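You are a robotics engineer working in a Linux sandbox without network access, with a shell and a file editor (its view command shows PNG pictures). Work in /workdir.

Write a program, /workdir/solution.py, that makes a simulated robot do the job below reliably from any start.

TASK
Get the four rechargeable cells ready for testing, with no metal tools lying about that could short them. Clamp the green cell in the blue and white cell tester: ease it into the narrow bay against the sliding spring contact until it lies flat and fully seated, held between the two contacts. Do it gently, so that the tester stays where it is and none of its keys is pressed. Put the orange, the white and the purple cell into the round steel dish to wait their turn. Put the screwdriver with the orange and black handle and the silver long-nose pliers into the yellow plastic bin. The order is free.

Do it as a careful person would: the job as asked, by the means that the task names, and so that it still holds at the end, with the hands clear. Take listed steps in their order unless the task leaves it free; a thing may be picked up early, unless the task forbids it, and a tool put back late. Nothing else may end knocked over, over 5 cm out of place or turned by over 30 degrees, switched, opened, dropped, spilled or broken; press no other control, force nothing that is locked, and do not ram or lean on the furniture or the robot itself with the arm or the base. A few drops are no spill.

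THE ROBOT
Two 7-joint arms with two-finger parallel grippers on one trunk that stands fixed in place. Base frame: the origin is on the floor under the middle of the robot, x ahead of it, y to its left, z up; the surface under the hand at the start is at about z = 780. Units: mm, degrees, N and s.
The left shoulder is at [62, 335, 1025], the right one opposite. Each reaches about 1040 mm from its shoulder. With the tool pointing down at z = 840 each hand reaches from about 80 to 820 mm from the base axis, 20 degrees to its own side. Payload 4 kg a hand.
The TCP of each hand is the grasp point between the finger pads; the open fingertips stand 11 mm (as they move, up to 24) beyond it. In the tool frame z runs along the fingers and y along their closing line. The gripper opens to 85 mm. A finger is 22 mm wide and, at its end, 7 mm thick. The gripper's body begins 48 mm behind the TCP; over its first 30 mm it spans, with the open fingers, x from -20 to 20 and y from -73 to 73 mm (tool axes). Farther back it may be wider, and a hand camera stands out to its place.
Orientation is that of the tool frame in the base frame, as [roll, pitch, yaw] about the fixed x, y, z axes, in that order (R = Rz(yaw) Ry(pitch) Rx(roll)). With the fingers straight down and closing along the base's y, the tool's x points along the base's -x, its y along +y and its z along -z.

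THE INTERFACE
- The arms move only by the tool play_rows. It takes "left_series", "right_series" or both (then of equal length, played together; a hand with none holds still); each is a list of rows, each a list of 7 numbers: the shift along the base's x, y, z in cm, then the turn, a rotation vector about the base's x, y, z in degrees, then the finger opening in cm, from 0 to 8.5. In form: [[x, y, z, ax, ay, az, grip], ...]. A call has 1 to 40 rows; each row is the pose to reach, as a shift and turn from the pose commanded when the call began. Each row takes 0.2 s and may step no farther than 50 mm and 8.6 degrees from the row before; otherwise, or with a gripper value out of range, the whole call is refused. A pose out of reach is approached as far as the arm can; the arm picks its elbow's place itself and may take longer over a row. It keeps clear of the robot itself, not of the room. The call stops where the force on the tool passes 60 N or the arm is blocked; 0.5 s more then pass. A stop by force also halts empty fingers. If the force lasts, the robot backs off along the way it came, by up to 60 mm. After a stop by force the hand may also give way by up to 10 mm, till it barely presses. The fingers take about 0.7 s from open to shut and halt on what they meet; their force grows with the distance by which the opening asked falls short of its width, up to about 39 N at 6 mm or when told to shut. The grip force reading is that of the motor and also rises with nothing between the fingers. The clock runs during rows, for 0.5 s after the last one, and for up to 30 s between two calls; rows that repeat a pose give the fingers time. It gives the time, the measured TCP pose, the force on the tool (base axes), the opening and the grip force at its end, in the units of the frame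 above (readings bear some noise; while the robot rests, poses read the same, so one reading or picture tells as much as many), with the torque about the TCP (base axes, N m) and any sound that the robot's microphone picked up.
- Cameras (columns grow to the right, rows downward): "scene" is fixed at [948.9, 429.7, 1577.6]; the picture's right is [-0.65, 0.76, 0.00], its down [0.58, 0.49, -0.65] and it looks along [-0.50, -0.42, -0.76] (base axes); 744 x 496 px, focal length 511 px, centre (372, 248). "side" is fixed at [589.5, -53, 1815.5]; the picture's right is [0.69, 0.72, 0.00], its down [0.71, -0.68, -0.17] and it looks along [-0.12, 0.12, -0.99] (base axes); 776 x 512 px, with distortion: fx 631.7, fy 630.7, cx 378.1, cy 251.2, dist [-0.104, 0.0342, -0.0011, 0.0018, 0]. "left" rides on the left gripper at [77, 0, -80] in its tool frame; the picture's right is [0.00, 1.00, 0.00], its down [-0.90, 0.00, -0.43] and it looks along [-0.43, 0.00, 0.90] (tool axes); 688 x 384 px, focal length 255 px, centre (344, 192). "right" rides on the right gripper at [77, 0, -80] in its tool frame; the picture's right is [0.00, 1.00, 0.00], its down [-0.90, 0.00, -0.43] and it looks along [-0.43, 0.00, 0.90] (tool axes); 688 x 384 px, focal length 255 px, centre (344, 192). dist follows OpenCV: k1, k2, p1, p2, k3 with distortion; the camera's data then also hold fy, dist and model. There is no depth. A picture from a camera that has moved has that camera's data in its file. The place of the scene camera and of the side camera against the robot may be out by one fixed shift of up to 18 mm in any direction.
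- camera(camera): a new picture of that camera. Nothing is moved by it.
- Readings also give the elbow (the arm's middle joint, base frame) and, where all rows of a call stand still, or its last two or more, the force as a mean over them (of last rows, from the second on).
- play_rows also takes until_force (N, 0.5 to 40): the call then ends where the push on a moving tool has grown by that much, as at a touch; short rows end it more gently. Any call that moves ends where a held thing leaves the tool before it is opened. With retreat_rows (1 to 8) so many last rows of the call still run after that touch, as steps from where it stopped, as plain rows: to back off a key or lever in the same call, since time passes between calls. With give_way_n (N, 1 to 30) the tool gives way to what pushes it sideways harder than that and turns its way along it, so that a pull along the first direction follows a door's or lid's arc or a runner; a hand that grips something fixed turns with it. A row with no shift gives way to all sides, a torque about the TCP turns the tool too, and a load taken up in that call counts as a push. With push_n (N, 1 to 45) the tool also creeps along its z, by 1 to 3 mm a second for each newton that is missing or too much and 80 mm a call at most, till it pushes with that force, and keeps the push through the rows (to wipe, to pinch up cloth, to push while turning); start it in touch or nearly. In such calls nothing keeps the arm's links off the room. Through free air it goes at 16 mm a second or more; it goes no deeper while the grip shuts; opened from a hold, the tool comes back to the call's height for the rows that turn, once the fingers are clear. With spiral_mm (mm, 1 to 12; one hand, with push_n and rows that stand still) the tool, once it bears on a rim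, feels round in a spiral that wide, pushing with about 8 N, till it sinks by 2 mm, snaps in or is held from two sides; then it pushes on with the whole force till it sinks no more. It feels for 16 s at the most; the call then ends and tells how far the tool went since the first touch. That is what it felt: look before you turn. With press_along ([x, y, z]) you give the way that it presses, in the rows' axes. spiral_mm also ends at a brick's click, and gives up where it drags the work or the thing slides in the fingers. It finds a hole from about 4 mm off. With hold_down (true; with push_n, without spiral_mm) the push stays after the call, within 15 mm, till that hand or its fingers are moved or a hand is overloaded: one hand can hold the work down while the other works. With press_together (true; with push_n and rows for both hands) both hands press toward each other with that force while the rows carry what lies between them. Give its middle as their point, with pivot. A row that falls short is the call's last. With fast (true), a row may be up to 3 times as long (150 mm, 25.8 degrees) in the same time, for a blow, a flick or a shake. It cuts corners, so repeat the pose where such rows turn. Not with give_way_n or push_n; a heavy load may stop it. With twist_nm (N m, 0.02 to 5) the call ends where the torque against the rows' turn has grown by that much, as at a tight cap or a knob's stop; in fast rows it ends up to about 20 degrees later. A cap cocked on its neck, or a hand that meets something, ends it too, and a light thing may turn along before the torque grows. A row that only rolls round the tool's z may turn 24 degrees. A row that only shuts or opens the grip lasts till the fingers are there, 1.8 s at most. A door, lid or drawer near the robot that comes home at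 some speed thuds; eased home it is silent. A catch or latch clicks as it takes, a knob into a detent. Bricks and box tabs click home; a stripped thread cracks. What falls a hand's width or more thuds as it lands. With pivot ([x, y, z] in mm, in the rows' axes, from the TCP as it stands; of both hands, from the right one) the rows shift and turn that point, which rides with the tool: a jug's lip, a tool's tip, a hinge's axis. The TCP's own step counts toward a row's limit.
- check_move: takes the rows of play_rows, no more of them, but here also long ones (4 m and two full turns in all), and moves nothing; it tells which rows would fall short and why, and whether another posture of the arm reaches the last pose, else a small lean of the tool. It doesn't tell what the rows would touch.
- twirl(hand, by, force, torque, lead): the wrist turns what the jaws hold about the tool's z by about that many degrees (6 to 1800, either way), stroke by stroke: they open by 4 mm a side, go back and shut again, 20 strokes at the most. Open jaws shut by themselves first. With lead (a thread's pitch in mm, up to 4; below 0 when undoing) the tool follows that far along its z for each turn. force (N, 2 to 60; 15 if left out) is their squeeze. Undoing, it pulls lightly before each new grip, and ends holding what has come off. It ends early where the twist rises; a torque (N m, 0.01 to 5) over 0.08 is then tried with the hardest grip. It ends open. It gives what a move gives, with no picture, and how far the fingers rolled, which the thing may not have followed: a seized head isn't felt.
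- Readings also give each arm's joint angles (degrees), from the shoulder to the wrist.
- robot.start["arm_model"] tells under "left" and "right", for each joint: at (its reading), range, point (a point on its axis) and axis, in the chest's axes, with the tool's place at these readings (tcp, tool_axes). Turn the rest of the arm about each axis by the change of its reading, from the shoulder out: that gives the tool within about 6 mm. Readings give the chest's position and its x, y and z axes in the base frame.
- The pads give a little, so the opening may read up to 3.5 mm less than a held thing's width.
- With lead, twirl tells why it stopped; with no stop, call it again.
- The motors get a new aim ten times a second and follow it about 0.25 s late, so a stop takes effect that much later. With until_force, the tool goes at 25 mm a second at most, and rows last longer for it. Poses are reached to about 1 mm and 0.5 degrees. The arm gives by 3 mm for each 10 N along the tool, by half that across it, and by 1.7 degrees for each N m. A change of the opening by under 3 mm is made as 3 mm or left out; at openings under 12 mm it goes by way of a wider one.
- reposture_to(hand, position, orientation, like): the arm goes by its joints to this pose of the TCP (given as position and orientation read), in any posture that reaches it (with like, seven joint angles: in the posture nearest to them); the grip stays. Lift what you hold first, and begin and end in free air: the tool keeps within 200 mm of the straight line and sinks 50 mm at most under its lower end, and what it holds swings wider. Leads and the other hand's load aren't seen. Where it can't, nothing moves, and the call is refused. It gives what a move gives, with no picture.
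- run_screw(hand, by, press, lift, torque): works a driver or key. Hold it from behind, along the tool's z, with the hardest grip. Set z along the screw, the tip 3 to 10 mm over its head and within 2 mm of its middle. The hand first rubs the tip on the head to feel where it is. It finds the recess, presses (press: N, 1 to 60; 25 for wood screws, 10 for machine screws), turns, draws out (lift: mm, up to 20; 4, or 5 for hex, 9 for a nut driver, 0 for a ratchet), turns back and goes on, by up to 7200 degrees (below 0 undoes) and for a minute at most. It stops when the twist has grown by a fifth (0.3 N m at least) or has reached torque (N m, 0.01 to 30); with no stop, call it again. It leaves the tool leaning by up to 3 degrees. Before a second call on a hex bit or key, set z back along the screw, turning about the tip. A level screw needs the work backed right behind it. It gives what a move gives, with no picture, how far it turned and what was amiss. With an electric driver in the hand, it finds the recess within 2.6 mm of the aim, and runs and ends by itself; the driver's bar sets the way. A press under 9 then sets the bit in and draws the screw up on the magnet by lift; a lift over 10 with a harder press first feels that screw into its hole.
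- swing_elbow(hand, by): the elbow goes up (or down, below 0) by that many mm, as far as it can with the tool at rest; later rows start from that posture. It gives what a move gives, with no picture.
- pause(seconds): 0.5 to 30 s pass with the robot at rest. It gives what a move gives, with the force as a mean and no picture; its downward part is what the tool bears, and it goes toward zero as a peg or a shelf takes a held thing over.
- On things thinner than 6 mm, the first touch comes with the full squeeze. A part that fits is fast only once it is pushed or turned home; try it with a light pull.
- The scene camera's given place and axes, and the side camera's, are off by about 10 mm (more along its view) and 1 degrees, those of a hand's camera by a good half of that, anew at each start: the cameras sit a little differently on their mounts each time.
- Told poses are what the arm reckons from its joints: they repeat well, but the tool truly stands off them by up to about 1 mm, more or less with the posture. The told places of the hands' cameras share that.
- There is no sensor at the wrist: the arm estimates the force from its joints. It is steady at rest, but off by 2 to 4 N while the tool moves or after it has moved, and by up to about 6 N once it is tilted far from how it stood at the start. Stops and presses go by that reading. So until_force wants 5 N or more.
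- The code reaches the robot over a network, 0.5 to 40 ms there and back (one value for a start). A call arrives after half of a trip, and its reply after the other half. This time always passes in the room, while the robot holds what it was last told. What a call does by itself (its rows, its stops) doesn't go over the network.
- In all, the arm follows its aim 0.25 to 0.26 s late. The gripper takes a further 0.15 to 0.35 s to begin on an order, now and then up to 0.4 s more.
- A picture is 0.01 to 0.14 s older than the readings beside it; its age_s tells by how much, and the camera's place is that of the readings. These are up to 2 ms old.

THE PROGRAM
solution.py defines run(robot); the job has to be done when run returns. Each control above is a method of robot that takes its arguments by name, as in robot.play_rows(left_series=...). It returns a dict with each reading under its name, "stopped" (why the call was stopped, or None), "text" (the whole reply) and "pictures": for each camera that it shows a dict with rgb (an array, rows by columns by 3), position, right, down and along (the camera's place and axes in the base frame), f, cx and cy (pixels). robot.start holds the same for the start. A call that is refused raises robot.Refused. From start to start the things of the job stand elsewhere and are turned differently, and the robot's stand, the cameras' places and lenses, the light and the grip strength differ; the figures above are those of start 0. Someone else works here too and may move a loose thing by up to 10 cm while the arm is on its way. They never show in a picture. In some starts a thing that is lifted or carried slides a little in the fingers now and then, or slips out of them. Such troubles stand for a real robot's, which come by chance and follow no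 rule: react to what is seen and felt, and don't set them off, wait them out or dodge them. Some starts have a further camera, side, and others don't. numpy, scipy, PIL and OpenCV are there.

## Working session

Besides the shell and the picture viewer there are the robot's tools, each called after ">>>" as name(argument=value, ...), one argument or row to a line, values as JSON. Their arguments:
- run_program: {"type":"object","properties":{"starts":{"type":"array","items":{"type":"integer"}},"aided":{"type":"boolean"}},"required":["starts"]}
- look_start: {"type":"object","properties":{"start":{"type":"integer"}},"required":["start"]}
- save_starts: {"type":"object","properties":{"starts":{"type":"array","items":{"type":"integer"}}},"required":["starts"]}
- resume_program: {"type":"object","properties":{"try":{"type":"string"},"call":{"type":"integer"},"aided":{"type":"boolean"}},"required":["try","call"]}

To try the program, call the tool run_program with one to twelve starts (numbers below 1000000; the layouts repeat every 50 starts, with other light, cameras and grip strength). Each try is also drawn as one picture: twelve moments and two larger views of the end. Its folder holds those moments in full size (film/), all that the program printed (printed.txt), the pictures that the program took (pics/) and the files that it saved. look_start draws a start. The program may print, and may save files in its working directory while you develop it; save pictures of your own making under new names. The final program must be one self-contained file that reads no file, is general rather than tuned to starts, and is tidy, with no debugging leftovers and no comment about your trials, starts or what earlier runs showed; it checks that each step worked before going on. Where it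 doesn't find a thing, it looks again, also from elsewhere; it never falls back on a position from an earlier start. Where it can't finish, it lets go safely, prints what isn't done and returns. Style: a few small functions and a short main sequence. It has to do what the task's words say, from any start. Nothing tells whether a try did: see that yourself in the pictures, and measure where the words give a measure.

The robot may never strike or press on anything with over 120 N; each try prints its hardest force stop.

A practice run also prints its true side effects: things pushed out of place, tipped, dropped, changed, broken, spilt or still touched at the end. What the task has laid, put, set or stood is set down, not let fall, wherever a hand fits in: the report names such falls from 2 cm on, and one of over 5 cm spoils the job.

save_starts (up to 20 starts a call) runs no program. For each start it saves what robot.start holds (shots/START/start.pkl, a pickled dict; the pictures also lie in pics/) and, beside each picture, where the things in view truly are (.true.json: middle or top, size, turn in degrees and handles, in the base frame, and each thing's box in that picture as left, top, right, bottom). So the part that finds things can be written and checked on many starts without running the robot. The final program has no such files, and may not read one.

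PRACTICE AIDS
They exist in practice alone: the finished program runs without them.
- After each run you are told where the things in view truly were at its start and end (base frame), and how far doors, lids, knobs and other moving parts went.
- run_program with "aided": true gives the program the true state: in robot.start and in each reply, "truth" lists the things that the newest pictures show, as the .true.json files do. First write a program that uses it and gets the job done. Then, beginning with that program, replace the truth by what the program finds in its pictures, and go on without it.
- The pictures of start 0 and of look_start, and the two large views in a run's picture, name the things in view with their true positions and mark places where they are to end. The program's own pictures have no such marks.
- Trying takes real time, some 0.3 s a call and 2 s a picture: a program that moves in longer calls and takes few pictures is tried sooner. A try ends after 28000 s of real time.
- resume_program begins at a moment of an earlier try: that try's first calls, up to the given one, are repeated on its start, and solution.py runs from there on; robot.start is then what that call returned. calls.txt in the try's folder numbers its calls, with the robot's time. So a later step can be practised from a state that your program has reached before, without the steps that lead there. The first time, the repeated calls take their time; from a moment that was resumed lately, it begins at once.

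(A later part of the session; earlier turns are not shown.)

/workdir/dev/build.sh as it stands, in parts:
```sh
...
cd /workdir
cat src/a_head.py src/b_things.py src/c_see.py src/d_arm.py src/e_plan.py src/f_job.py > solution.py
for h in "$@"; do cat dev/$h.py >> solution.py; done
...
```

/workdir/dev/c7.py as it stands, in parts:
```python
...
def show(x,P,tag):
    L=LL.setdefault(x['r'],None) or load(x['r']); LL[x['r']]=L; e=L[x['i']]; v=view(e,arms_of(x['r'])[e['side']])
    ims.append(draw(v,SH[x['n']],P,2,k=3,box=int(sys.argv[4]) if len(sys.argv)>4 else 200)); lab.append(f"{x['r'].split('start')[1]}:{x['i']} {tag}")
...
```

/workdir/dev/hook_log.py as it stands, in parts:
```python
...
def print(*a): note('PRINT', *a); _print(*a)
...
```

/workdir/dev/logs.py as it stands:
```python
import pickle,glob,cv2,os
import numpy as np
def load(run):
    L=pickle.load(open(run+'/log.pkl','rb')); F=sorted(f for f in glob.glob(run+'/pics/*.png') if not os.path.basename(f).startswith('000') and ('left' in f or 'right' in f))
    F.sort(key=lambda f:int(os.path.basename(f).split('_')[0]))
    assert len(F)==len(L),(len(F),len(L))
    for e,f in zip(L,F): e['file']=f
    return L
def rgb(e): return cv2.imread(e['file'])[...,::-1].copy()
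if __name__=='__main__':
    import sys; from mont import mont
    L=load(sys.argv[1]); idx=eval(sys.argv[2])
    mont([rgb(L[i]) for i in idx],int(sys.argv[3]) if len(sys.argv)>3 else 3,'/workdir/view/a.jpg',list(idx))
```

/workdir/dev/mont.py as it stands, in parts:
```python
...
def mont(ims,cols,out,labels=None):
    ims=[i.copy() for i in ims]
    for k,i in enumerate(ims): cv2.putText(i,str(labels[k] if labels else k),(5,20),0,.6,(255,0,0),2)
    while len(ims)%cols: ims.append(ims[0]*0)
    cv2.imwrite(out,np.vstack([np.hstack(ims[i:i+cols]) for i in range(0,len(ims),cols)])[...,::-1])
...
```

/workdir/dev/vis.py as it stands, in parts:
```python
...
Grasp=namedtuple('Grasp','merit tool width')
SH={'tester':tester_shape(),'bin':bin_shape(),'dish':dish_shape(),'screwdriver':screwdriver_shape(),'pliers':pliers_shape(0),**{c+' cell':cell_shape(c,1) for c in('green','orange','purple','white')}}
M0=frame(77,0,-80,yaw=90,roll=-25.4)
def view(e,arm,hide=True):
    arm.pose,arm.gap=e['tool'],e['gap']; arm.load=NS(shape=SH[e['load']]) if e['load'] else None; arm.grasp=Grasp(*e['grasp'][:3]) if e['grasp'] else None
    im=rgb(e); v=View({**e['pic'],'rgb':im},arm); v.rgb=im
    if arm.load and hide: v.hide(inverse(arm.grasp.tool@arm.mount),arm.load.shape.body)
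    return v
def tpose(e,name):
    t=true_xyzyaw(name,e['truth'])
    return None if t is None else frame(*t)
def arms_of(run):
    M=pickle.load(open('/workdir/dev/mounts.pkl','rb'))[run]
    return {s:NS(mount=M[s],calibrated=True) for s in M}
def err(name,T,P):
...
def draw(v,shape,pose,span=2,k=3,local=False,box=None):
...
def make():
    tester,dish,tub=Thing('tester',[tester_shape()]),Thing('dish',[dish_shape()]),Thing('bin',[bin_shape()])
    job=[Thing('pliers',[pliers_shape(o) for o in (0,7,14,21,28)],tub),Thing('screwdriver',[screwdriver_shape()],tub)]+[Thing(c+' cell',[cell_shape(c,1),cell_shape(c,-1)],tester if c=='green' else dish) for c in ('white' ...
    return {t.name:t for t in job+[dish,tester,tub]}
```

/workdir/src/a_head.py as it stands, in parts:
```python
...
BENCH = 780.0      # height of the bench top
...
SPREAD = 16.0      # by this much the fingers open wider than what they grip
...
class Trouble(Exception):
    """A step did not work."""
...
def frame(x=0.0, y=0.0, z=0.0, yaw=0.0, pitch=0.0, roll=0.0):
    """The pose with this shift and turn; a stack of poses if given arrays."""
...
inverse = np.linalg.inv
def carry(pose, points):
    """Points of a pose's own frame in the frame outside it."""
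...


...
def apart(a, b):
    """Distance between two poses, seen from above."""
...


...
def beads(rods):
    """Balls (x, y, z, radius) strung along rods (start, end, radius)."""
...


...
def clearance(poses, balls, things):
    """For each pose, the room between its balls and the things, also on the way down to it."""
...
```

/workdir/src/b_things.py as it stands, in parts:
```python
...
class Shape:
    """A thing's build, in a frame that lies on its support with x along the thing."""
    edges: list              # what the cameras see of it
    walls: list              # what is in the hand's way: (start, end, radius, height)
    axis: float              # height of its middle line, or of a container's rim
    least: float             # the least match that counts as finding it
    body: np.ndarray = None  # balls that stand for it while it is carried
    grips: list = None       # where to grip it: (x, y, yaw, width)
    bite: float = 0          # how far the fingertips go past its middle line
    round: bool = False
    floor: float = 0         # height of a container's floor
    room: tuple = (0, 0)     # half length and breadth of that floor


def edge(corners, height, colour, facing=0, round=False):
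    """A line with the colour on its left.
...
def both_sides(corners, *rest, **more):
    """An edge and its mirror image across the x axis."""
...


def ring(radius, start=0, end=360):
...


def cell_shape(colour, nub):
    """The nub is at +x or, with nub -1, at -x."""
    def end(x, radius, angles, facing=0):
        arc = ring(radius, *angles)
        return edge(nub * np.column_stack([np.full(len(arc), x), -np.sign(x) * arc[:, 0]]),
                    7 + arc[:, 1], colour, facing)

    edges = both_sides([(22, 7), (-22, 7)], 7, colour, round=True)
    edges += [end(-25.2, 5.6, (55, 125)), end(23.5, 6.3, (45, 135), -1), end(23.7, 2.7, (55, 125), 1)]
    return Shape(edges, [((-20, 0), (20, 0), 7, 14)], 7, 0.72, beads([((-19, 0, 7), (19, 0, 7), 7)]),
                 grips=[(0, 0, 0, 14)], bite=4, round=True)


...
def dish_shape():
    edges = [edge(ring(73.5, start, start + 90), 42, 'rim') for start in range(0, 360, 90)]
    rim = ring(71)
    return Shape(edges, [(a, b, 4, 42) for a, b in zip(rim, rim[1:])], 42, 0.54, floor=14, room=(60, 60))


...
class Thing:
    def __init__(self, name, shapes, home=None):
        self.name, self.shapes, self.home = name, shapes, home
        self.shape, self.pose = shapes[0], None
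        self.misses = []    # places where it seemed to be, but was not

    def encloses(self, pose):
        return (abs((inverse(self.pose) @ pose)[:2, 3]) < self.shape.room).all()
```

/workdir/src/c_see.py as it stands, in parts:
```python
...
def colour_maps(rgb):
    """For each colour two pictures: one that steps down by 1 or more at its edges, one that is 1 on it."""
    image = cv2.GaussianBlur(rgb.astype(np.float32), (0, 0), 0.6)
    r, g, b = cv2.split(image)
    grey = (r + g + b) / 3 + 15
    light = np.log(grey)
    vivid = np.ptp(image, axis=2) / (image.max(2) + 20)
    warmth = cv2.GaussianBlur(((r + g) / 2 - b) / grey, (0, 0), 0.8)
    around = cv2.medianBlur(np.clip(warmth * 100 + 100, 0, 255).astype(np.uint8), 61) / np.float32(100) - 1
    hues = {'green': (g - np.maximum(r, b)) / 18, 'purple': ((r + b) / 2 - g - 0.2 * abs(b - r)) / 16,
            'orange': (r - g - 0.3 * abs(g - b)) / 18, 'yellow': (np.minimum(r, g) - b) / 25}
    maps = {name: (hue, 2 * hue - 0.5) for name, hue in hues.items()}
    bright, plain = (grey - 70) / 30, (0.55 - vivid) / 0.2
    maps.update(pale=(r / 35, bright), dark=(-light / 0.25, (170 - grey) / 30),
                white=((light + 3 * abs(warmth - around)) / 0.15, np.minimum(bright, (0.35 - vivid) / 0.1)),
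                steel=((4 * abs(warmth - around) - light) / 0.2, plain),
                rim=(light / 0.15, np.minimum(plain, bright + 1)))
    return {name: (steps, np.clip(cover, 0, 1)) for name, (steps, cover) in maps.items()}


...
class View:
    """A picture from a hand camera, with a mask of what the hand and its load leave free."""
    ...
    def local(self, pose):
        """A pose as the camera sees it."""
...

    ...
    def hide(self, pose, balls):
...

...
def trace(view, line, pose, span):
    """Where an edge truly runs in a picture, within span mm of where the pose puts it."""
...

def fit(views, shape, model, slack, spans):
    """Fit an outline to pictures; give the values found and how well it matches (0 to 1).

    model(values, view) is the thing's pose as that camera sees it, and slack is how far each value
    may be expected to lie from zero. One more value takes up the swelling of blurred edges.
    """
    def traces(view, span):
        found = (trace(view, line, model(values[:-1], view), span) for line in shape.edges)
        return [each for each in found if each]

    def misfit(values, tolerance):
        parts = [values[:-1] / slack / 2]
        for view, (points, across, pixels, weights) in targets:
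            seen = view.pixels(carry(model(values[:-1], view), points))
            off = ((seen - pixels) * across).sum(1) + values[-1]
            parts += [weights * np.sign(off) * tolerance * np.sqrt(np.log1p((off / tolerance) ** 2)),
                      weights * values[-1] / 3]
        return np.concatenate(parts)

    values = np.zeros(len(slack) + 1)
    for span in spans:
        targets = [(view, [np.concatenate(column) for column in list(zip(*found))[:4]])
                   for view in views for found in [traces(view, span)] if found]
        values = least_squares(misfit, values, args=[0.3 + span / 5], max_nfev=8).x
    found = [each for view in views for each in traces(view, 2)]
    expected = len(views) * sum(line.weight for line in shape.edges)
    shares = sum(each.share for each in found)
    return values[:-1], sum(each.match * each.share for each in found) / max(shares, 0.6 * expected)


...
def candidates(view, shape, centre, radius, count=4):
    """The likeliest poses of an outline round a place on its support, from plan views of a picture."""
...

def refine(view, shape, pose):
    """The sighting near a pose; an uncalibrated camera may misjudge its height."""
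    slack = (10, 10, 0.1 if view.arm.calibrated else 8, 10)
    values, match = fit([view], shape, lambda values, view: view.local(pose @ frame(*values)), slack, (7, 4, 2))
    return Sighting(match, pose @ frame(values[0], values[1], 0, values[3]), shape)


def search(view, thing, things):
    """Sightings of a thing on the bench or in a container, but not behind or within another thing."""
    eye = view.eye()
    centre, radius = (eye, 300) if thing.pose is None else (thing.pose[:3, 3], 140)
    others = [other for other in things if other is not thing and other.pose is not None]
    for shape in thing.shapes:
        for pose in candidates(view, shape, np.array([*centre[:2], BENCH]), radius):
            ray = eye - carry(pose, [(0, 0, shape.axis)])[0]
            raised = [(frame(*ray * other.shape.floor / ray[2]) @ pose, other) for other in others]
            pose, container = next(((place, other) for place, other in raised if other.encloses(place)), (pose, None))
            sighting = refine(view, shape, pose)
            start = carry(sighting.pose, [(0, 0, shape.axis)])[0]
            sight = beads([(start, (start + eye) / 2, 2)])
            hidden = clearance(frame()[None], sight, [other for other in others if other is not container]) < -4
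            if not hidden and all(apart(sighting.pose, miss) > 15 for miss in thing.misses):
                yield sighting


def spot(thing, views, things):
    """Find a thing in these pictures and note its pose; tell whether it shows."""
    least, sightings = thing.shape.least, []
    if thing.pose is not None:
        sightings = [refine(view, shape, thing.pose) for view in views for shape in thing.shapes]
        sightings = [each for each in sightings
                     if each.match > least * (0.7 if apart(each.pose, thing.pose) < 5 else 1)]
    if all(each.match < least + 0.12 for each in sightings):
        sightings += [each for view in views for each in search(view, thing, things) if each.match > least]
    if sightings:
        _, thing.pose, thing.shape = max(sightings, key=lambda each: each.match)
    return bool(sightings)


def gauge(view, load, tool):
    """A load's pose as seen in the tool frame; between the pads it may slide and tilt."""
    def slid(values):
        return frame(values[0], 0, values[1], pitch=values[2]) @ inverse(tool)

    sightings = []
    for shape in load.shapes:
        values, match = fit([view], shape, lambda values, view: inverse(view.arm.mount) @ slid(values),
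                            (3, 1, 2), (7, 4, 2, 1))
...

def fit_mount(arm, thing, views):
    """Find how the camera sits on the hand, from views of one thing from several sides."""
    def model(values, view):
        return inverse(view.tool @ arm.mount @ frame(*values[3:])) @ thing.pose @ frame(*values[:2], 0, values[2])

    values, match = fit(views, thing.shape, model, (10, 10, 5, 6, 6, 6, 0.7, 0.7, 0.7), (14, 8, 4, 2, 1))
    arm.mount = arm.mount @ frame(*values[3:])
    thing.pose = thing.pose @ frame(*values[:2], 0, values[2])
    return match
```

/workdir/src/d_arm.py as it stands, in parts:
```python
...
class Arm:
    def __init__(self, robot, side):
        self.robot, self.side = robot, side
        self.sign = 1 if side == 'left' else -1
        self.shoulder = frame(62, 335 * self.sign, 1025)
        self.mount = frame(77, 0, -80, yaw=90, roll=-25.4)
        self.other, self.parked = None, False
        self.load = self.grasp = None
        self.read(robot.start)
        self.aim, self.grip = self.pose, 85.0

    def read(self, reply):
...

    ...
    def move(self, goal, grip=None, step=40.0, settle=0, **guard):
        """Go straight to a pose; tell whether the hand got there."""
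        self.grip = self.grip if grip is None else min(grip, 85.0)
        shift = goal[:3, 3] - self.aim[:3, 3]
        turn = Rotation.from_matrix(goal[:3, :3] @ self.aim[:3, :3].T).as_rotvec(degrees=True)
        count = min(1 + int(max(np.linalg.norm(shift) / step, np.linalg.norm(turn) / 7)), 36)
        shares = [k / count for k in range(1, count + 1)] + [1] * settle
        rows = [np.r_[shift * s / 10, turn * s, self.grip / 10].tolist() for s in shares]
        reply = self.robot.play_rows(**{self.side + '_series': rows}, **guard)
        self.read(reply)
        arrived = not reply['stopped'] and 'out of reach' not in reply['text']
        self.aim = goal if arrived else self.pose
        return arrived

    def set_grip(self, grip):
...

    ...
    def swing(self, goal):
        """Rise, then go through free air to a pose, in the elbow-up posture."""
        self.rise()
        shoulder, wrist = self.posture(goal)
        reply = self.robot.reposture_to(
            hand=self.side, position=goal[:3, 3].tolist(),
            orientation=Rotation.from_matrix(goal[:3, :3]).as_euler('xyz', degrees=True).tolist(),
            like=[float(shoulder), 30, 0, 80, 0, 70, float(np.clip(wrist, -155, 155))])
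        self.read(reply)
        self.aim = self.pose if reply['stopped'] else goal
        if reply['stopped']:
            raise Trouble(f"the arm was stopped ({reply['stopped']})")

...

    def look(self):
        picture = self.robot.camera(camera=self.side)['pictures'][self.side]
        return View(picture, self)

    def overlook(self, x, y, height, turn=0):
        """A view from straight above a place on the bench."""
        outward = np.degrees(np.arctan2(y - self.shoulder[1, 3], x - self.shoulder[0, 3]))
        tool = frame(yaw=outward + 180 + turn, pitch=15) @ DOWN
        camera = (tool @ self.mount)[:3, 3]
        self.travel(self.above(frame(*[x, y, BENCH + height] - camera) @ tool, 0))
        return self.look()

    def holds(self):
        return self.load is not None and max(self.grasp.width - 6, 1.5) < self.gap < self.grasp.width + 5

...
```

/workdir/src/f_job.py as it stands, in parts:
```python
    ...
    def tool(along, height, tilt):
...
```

View /workdir/view/a.jpg

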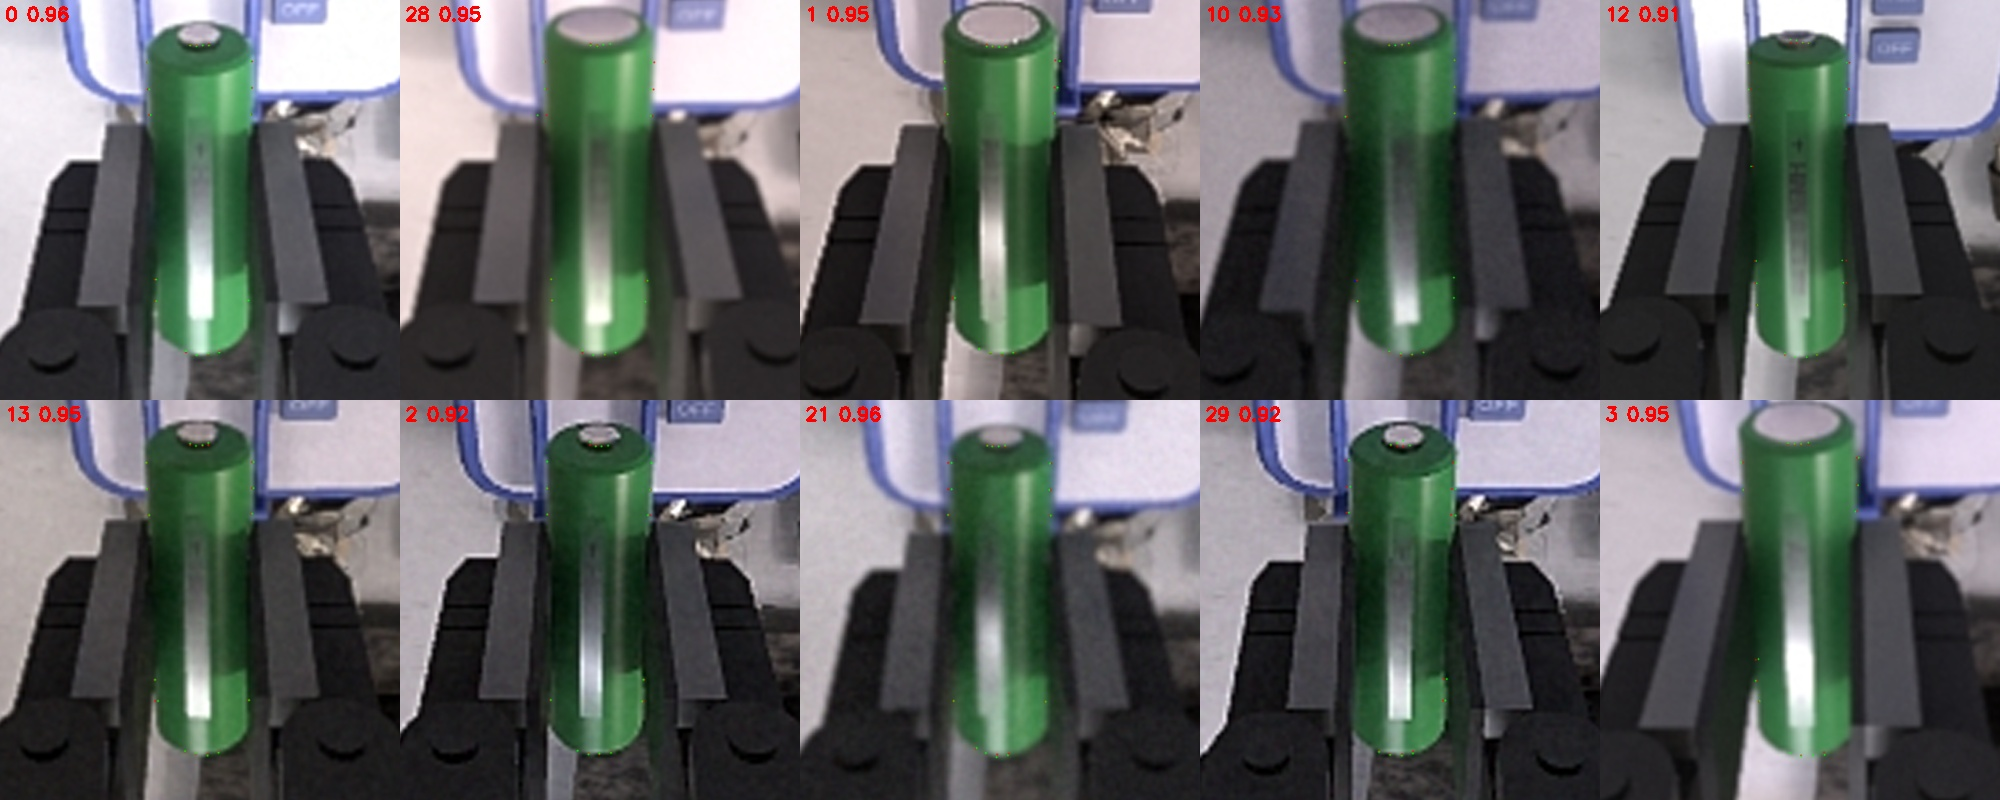

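```bash
cd /workdir && python3 - <<'E'
s=open('src/b_things.py').read()
old=s[s.index("def cell_shape("):s.index("    return Shape(edges, [((-20, 0)")]
new='''def cell_shape(colour):
    """An end that faces the camera shows the top of its metal contact, the other that of the sleeve."""
    edges = both_sides([(22, 7), (-22, 7)], 7, colour, round=True)
    for side, (arc, facing) in product((1, -1), [(ring(4.2, 65, 115), 1), (ring(6, 45, 135), -1)]):
        edges.append(edge([(24.4 * side, -y * side) for y in arc[:, 0]], 7 + arc[:, 1], colour, facing))
'''
s=s.replace(old,new)
s=s.replace("""        self.misses = []    # places where it seemed to be, but was not

    def encloses(self, pose):
        return (abs((inverse(self.pose) @ pose)[:2, 3]) < self.shape.room).all()
""","""        self.tried, self.done = [], False

    def encloses(self, pose):
        place = (inverse(self.pose) @ pose)[:2, 3] / self.shape.room
        return np.linalg.norm(place, 2 if self.shape.round else np.inf) < 1
""")
s=s.replace("42, 0.54, floor=14, room=(60, 60))","42, 0.54,\n                 round=True, floor=14, room=(60, 60))")
s=s.replace("    room: tuple = (0, 0)     # half length and breadth of that floor","    room: tuple = None       # half length and breadth of that floor")
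open('src/b_things.py','w').write(s)

s=open('src/c_see.py').read()
old=s[s.index("def search("):s.index("def fit_mount(")]
new='''def search(view, thing, things):
    """Sightings of a thing on the bench or in a container, but not behind or within another thing."""
    eye = view.eye()
    centre, radius = (eye, 300) if thing.pose is None else (thing.pose[:3, 3], 140)
    others = [other for other in things if other is not thing and other.pose is not None]
    for shape in thing.shapes:
        for pose in candidates(view, shape, np.array([*centre[:2], BENCH]), radius):
            ray = eye - carry(pose, [(0, 0, shape.axis)])[0]
            container = None
            for other in others:
                raised = frame(*ray * other.shape.floor / ray[2]) @ pose
                if thing.home and other.shape.room and other.encloses(raised):
                    pose, container = raised, other
            start = carry(pose, [(0, 0, shape.axis)])[0]
            sight = beads([(start, (start + eye) / 2, 2)])
            if clearance(frame()[None], sight, [other for other in others if other is not container]) > -4:
                yield refine(view, shape, pose)


def spot(thing, views, things):
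    """Find a thing in these pictures and note its pose; give the match, or 0 if it does not show.

    Where it was before, a poorer match will do, as it may be partly hidden.
    """
    least, sightings = thing.shape.least, []
    if thing.pose is not None:
        sightings = [each for view in views for each in [refine(view, thing.shape, thing.pose)]
                     if each.match > least * (0.7 if apart(each.pose, thing.pose) < 5 else 1)]
    if all(each.match < least + 0.12 for each in sightings):
        sightings += [each for view in views for each in search(view, thing, things) if each.match > least]
    if not sightings:
        return 0
    match, thing.pose, thing.shape = max(sightings, key=lambda each: each.match)
    return match


def gauge(view, shape, tool):
    """The tool's pose in the frame of its load, which may slide and tilt between the pads."""
    def slid(values):
        return tool @ frame(values[0], 0, values[1], pitch=values[2])

    values, match = fit([view], shape, lambda values, view: inverse(slid(values) @ view.arm.mount),
                        (3, 1, 2), (10, 5, 2, 1))
    return slid(values) if match > 0.72 else tool


'''
s=s.replace(old,new)
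old=s[s.index("def fit_mount("):]
new='''def fit_mount(arm, thing, views):
    """Find how the camera sits on the hand, from views of one thing from several sides."""
    def model(values, view):
        return inverse(view.tool @ arm.mount @ frame(*values[3:])) @ thing.pose @ frame(*values[:2], 0, values[2])

    values, match = fit(views, thing.shape, model, (10, 10, 5, 6, 6, 6, 0.7, 0.7, 0.7), (14, 8, 4, 2, 1))
    if match > thing.shape.least:
        arm.mount, arm.calibrated = arm.mount @ frame(*values[3:]), True
        thing.pose = thing.pose @ frame(*values[:2], 0, values[2])
    return match
'''
s=s.replace(old,new)
open('src/c_see.py','w').write(s)
s=open('dev/vis.py').read()
s=s.replace("cell_shape(c,1) for","cell_shape(c) for").replace("[cell_shape(c,1),cell_shape(c,-1)]","[cell_shape(c)]")
open('dev/vis.py','w').write(s)
E
cat > dev/c8.py <<'E'
# in-hand gauge, the home's match at the hover looks, and the seat check
from vis import *
np.set_printoptions(suppress=True,linewidth=170)
D={}; H={}; S=[]; U=[]
for r in sorted(glob.glob('runs/01[01]_*')):
    L=load(r); A=arms_of(r); TH=make()
    for i,e in enumerate(L):
        n=e['load']
        if e['job']=='screwdriver' and not n and 'put_away' in e['tag'] and tpose(e,'pliers') is not None:
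            P=tpose(e,'pliers'); P[2,3]=783.5; U.append(refine(view(e,A[e['side']]),SH['pliers'],P).match)
        if not n: continue
        v=view(e,A[e['side']],False); tool=e['grasp'][1]; g=gauge(v,SH[n],tool); d=tool@inverse(g); c=carry(d,[(0,0,SH[n].axis)])[0]-[0,0,SH[n].axis]
        T=tpose(e,n); t=np.full(3,np.nan)
        if T is not None and 'cell' in n: t=carry(tool@inverse(e['tool']),carry(T,[(0,0,7)]))[0]-[0,0,7]
        D.setdefault(n,[]).append([g is not tool,c[0],c[2],-np.degrees(np.arcsin(d[2,0])),c[0]-t[0],c[2]-t[2]])
        if 'steady' in e['tag']:
            h=TH[n].home.name; v=view(e,A[e['side']]); T=next(p for p in (tpose(x,h) for x in L[i::-1]) if p is not None); s=refine(v,SH[h],T)
            H.setdefault((h,n if h=='bin' else '',int(L[i-1]['tag']==e['tag'])),[]).append([s.match,*err(h,T,s.pose)])
    E=[e for e in L if e['job']=='green cell'][-2:]; V=[view(e,A['right']) for e in E]; T=tpose(E[0],'tester')
    x,m=fit(V,SH['tester'],lambda x,v:v.local(T@frame(x[0],x[1],0,x[2])),(5,5,5),(7,4,2)); T=T@frame(x[0],x[1],0,x[2])
    x,m2=fit(V,SH['green cell'],lambda x,v:v.local(T@frame(0,0,25)@frame(*x)@frame(z=-7)),(5,5,5,5,5),(7,4,2,1)); S.append([m,m2,*x])
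for n,d in D.items(): d=np.array(d,float); print(n,len(d),'mean',np.nanmean(d,0).round(2),'sd',np.nanstd(d,0).round(2))
for n,d in H.items(): d=np.array(d); print(n,np.sort(d[:,0])[[0,1,2,len(d)//2]].round(2),d[:,1:].mean(0).round(1),d[:,1:].std(0).round(1))
print(np.round(S,1)); print('pliers under',np.round(U,2))
E
python3 dev/c8.py 2>/dev/null; grep -h "seat/set_grip\|seat/move" runs/011_start1/log.txt | tail -12
```

```text
pliers 42 mean [ 0.14  0.07  0.53 -0.38   nan   nan] sd [0.35 0.45 2.13 1.58  nan  nan]
screwdriver 42 mean [ 0.52 -0.41  0.99  2.69   nan   nan] sd [0.5  0.79 1.28 2.8   nan  nan]
white cell 42 mean [ 0.43  0.03  0.29  0.61 -0.06  0.15] sd [0.49 1.37 0.56 3.26 1.31 0.75]
purple cell 42 mean [ 0.98 -0.08  0.29  1.98 -0.22 -0.02] sd [0.15 0.84 0.38 1.57 0.7  0.56]
orange cell 42 mean [ 1.    0.05  0.27  0.72 -0.01 -0.12] sd [0.   0.51 0.48 1.39 0.51 0.53]
green cell 42 mean [1.   0.05 0.18 1.19 0.09 0.01] sd [0.   0.84 0.45 1.64 0.64 0.53]
('bin', 'pliers', 0) [0.51 0.78 0.83 0.87] [-0.1 -0.3 -0.1] [0.5 0.4 0.4]
('bin', 'pliers', 1) [0.57 0.59 0.61 0.77] [ 0.2 -0.2 -0.1] [0.7 0.4 0.4]
('bin', 'screwdriver', 0) [0.42 0.64 0.69 0.86] [-0.7  0.  -0.1] [1.  0.3 0.3]
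('bin', 'screwdriver', 1) [0.4  0.53 0.63 0.72] [-0.4 -0.  -0.1] [1.  0.3 0.3]
('dish', '', 0) [0.5  0.53 0.56 0.72] [0.2 0.5 0. ] [1.6 1.6 0. ]
('dish', '', 1) [0.54 0.57 0.57 0.78] [-0.1  0.3  0. ] [1.  0.8 0. ]
('tester', '', 0) [0.87 0.88 0.91 0.97] [-0.2 -0.1  0.3] [0.4 0.3 0.1]
('tester', '', 1) [0.81 0.94 0.94 0.96] [-0.1 -0.1  0.4] [0.5 0.3 0.1]
[[ 0.9  0.9 -0.3 -0.  -0.5  0.2  0. ]
 [ 0.9  0.9  1.5  0.2 -1.   0.1  0.7]
 [ 0.9  0.9  1.5  0.1 -1.7 -1.3  1.6]
 [ 0.9  0.9  1.2 -0.2 -0.9  0.  -0.1]
 [ 0.9  0.8 -0.1  0.2 -1.1 -0.9  0.5]
 [ 0.9  0.9 -0.5 -0.4 -0.9  0.   0.5]
 [ 0.9  0.8 -0.6  0.1 -1.2  0.2  0.2]
 [ 0.9  0.9 -0.1 -0.5 -0.7 -0.1 -0.2]
 [ 0.9  0.8  0.5 -0.7 -0.7  0.2  0. ]
 [ 0.9  0.9  1.  -0.5 -0.5 -0.4  0.5]
 [ 0.9  0.9  1.2  0.  -1.1 -2.1  1.9]
 [ 0.9  0.9  1.   0.3  0.6  0.3  0.1]
 [ 0.9  0.9  1.3 -0.2 -0.9 -0.2 -0.3]
 [ 0.9  0.9  1.1 -0.3 -0.7  0.7  0. ]]
pliers under [0.7  0.82 0.47 0.63 0.63 0.42 0.55 0.55 0.51 0.5  0.55 0.77 0.62 0.59]
   348.0 right transfer/transfer/seat/move [ 466.3 -156.5  857.7] gap 13.9 F [-1.2  0.3  0.9] j7 -10.9  
   350.6 right transfer/transfer/seat/move [ 469.1 -156.   831.8] gap 13.9 F [-0.7  1.3  0. ] j7 -10.8  
   352.0 right transfer/transfer/seat/move [ 467.5 -156.1  830.3] gap 13.9 F [0.1 1.1 0.7] j7 -12.1  
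   353.5 right transfer/transfer/seat/move [ 465.2 -156.5  828.6] gap 13.9 F [ 1.9 -0.4 -0.2] j7 -13.6  
   356.1 right transfer/transfer/seat/move [ 464.5 -156.9  853.5] gap 22.8 F [ 0.2  0.7 -1.7] j7 -13.5  
   358.0 right transfer/seat/set_grip/move [ 464.5 -156.8  853.5] gap 0.0 F [ 0.2  0.7 -1.8] j7 -13.5  
   358.7 right transfer/transfer/seat/move [ 464.  -157.1  850.9] gap 0.0 F [0.1 0.8 0. ] j7 -13.5  
   360.8 right transfer/transfer/seat/move [ 464.1 -156.9  835.9] gap 0.0 F [0.3 0.4 6.9] j7 -13.6  
   361.9 right transfer/transfer/seat/move [ 463.6 -157.1  876.2] gap 0.0 F [ 1.2  0.5 -0.6] j7 -13.4  
   364.2 right transfer/seat/set_grip/move [ 463.6 -157.1  876. ] gap 85.2 F [ 1.2  0.5 -0.6] j7 -13.4  
```

```bash
cd /workdir && cat > dev/c2.py <<'E'
from vis import *
out=[]
for r in sorted(glob.glob('runs/01[01]_*')):
    L=load(r); A=arms_of(r)
    for i,e in enumerate(L):
        if e['load'] in ('pliers','screwdriver') and 'steady' in e['tag']:
            v=view(e,A[e['side']]); T=next(p for p in (tpose(x,'bin') for x in L[i::-1]) if p is not None); s=refine(v,SH['bin'],T)
            out.append((s.match,r,i,draw(v,SH['bin'],s.pose,2,k=1),[(k,round(t.match,1),round(t.share,1)) for k,l in enumerate(SH['bin'].edges) for t in [trace(v,l,v.local(s.pose),2)] if t]))
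out.sort(key=lambda a:a[0])
for o in out[:6]: print(round(o[0],2),o[1],o[2],str(o[4]).replace('np.float64','').replace('np.float32',''))
mont([o[3] for o in out[:6]],3,'view/a.jpg',range(6))
E
python3 dev/c2.py
```

```text
0.4 runs/010_start28 28 [(0, (0.9), (0.7)), (1, (1.0), (0.7)), (4, (0.8), (0.2)), (5, (0.8), (0.2))]
0.42 runs/010_start28 27 [(0, (1.0), (0.9)), (1, (1.0), (0.7)), (5, (1.0), (0.2))]
0.51 runs/011_start6 15 [(0, (1.0), (0.5)), (1, (1.0), (1.0)), (4, (1.0), (0.7))]
0.53 runs/011_start12 22 [(0, (0.9), (0.6)), (1, (0.9), (0.6)), (3, (0.7), (1.0)), (13, (0.9), (0.4))]
0.57 runs/011_start7 16 [(0, (1.0), (0.6)), (1, (0.9), (0.7)), (4, (0.7), (0.7)), (5, (1.0), (0.3)), (13, (1.0), (0.3))]
0.59 runs/011_start6 16 [(0, (1.0), (0.7)), (1, (0.9), (0.8)), (4, (1.0), (0.6)), (5, (0.8), (0.5))]
```

View /workdir/view/a.jpg

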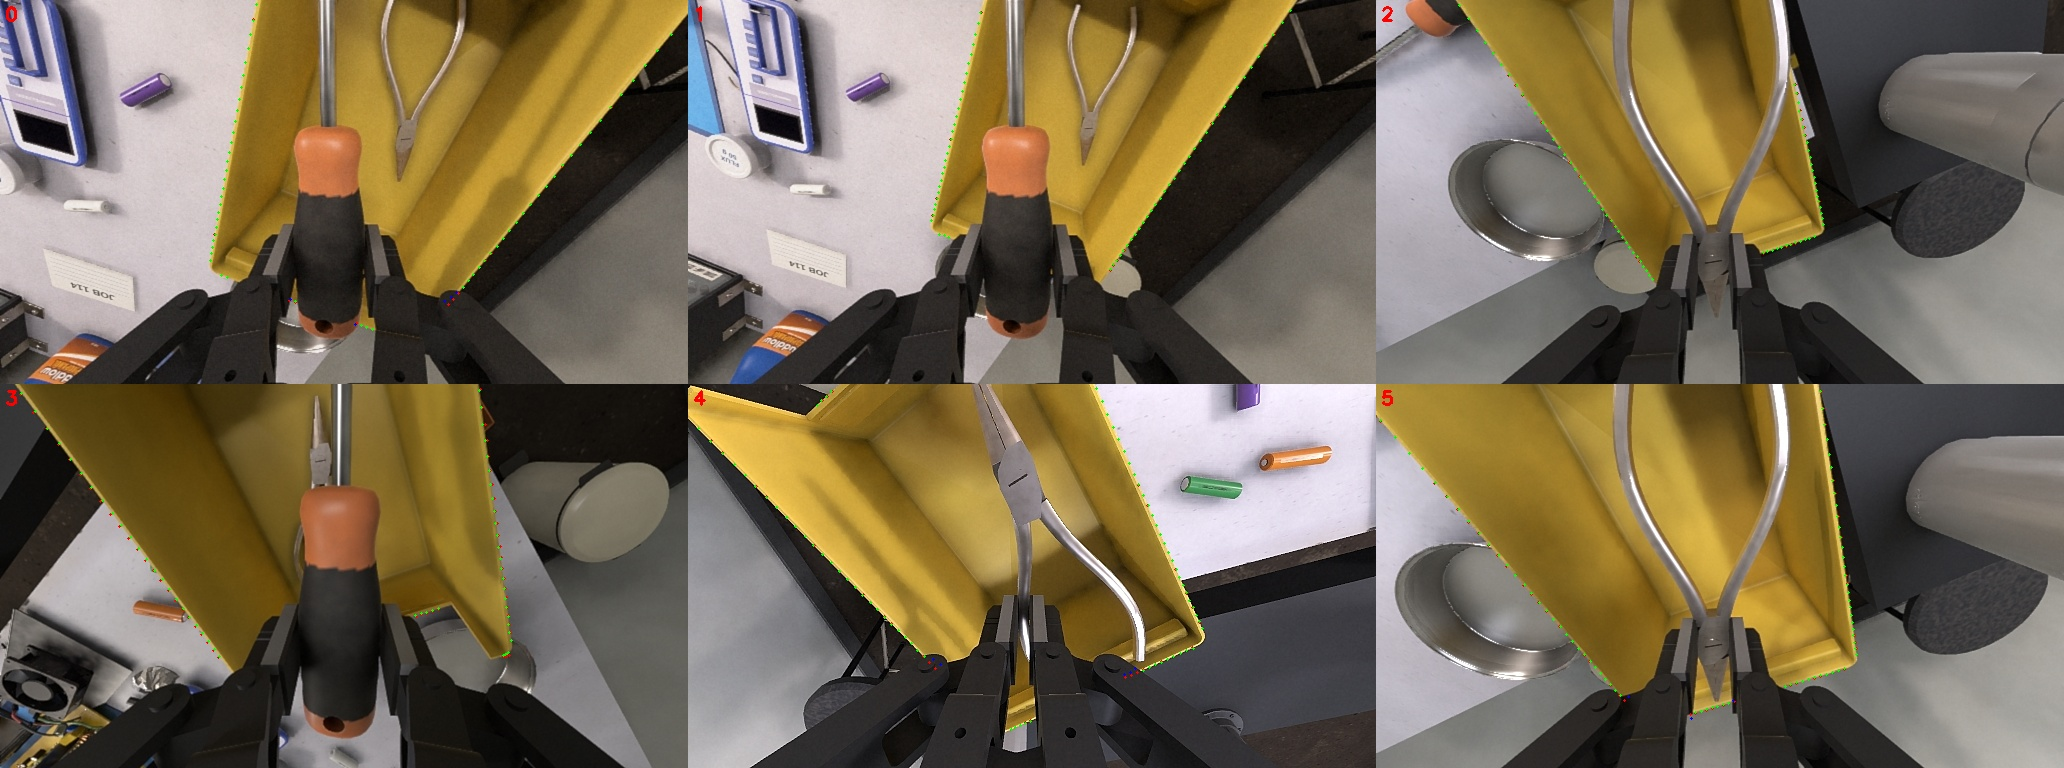

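```bash
cd /workdir && python3 - <<'E'
s=open('src/c_see.py').read()
s=s.replace("def fit(views, shape, model, slack, spans):","def fit(views, shape, model, slack, spans, need=0.6):")
s=s.replace("""    may be expected to lie from zero. One more value takes up the swelling of blurred edges.
""","""    may be expected to lie from zero. One more value takes up the swelling of blurred edges. A full
    match needs the given share of the outline in view.
""")
s=s.replace("max(shares, 0.6 * expected)","max(shares, need * expected)")
s=s.replace("def refine(view, shape, pose):","def refine(view, shape, pose, need=0.6):")
s=s.replace("""    values, match = fit([view], shape, lambda values, view: view.local(pose @ frame(*values)), slack, (7, 4, 2))
""","""    values, match = fit([view], shape, lambda values, view: view.local(pose @ frame(*values)),
                        slack, (7, 4, 2), need)
""")
s=s.replace("[refine(view, thing.shape, thing.pose)]","[refine(view, thing.shape, thing.pose, 0.3)]")
open('src/c_see.py','w').write(s)

s=open('src/d_arm.py').read()
s=s.replace("""        self.other, self.parked = None, False
""","""        self.other, self.parked, self.calibrated = None, False, False
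""")
old=s[s.index("        reply = self.robot.reposture_to("):s.index("        self.read(reply)\n        self.aim = self.pose if reply")]
new='''        try:
            reply = self.robot.reposture_to(
                hand=self.side, position=goal[:3, 3].tolist(),
                orientation=Rotation.from_matrix(goal[:3, :3]).as_euler('xyz', degrees=True).tolist(),
                like=[float(shoulder), 30, 0, 80, 0, 70, float(np.clip(wrist, -155, 155))])
        except self.robot.Refused as refusal:
            raise Trouble(f'the arm cannot go there ({refusal})')
'''
s=s.replace(old,new)
old=s[s.index("    def look(self):"):s.index("    def overlook(")]
new='''    def look(self):
        """A view from where the hand is, which also shows how a load sits in the fingers."""
        view = View(self.robot.camera(camera=self.side)['pictures'][self.side], self)
        if self.load:
            self.grasp = self.grasp._replace(tool=gauge(view, self.load.shape, self.grasp.tool))
            view.hide(inverse(self.grasp.tool @ self.mount), self.load.shape.body)
        return view

'''
s=s.replace(old,new)
old=s[s.index("    def holds(self):"):]
new='''    def release(self):
        self.set_grip(self.grasp.width + SPREAD / 2)
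        self.load = None

    def check_hold(self):
        if self.gap < 1.5:
            self.release()
            raise Trouble('it has slipped from the fingers')
'''
s=s.replace(old,new)
open('src/d_arm.py','w').write(s)
E
cat > dev/c2.py <<'E'
from vis import *
ims=[]
for r,idx in (('runs/011_start1',[2,13,22]),('runs/011_start12',[1,25,22])):
    L=load(r); A=arms_of(r)
    for i in idx:
        e=L[i]; v=view(e,A[e['side']]); im=(255*(v.rgb/255)**.6).astype('u1')
        cs,_=cv2.findContours(v.free,cv2.RETR_LIST,cv2.CHAIN_APPROX_NONE); cv2.drawContours(im,cs,-1,(255,0,0),1); ims.append(im[120:])
mont(ims,2,'view/a.jpg',range(6))
E
python3 dev/c2.py; grep -h "stopped\|left the tool" runs/01*/log.txt | cut -c1-200
```

```text
   181.1 left transfer/put_away/lower/move [386.3 143.7 819.2] gap 33.2 F [-1.3  0.3  0.9] j7 -31.3 stopped in row 14 (left hand): the force on the tool changed by as much as was asked; the commanded 
   226.9 left transfer/put_away/lower/move [629.4 197.9 822.1] gap 14.0 F [ 0.3  1.4 -1.5] j7 31.9 stopped in row 7 (left hand): the force on the tool changed by as much as was asked; the commanded po
   270.2 left transfer/put_away/lower/move [676.5 161.6 821.6] gap 14.0 F [-1.   1.9 -1.4] j7 -12.0 stopped in row 7 (left hand): the force on the tool changed by as much as was asked; the commanded p
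   312.2 left transfer/put_away/lower/move [621.9 152.  821.2] gap 14.0 F [0.2 0.3 1.2] j7 29.6 stopped in row 7 (left hand): the force on the tool changed by as much as was asked; the commanded pose 
   285.2 right transfer/put_away/lower/move [672.1  81.1 821.4] gap 14.0 F [-0.6  1.5  0. ] j7 46.4 stopped in row 7 (right hand): the force on the tool changed by as much as was asked; the commanded 
   335.2 left transfer/put_away/lower/move [662.  140.  820.7] gap 14.0 F [-0.2  0.1  1.1] j7 79.3 stopped in row 7 (left hand): the force on the tool changed by as much as was asked; the commanded po
   378.1 left transfer/put_away/lower/move [640.9  98.9 821.2] gap 14.0 F [-0.7  0.6  1.9] j7 89.5 stopped in row 7 (left hand): the force on the tool changed by as much as was asked; the commanded po
   184.8 left transfer/put_away/lower/move [340.5 170.8 819.5] gap 33.7 F [ 1.6 -0.5  0.2] j7 -14.9 stopped in row 14 (left hand): the force on the tool changed by as much as was asked; the commanded 
   172.2 right transfer/pick_up/rise/move [523.2  19.8 838.9] gap 18.2 F [-0.6 -0.3 -0.2] j7 -38.6 stopped in row 3 (right hand): the held thing left the tool; the commanded pose is now the measured o
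   232.8 right transfer/put_away/lower/move [432.2 154.9 819.1] gap 33.1 F [-0.3 -0.6  1.3] j7 93.8 stopped in row 14 (right hand): the force on the tool changed by as much as was asked; the commanded
   195.8 right transfer/put_away/lower/move [408.9 118.6 819.4] gap 33.6 F [ 2.4 -3.3  2.5] j7 94.7 stopped in row 14 (right hand): the force on the tool changed by as much as was asked; the commanded
   202.3 left transfer/put_away/lower/move [378.8 165.2 818.7] gap 33.3 F [-0.7  1.5  1.7] j7 121.4 stopped in row 14 (left hand): the force on the tool changed by as much as was asked; the commanded 
   188.9 left transfer/put_away/lower/move [278.7 115.7 819.6] gap 32.3 F [0.3 0.  2.5] j7 -43.9 stopped in row 14 (left hand): the force on the tool changed by as much as was asked; the commanded pos
   236.5 right transfer/put_away/lower/move [460.9 172.5 819.6] gap 33.6 F [ 0.1 -1.5  3. ] j7 102.3 stopped in row 14 (right hand): the force on the tool changed by as much as was asked; the commande
   183.1 left transfer/put_away/lower/move [414.  116.6 818.6] gap 33.2 F [-0.8  2.8  1.4] j7 -57.6 stopped in row 14 (left hand): the force on the tool changed by as much as was asked; the commanded 
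   204.9 right transfer/put_away/lower/move [277.7 124.4 819.8] gap 33.6 F [-1.4  0.6  1. ] j7 92.8 stopped in row 14 (right hand): the force on the tool changed by as much as was asked; the commanded
   189.4 left transfer/put_away/lower/move [278.4 114.9 818.5] gap 33.5 F [0.8 0.7 1. ] j7 92.2 stopped in row 14 (left hand): the force on the tool changed by as much as was asked; the commanded pose
   198.5 left transfer/put_away/lower/move [303.5 143.1 819. ] gap 33.2 F [-0.1  0.3  1.3] j7 -118.2 stopped in row 14 (left hand): the force on the tool changed by as much as was asked; the commanded
   173.0 left transfer/pick_up/rise/move [661.6  35.9 988.9] gap 0.0 F [0.9 0.1 1.4] j7 -27.7 stopped in row 4 (left hand): the held thing left the tool; the commanded pose is now the measured one 
   197.5 right transfer/put_away/lower/move [279.1 115.4 819.5] gap 33.2 F [ 1.5 -0.6  1. ] j7 94.2 stopped in row 14 (right hand): the force on the tool changed by as much as was asked; the commanded
```

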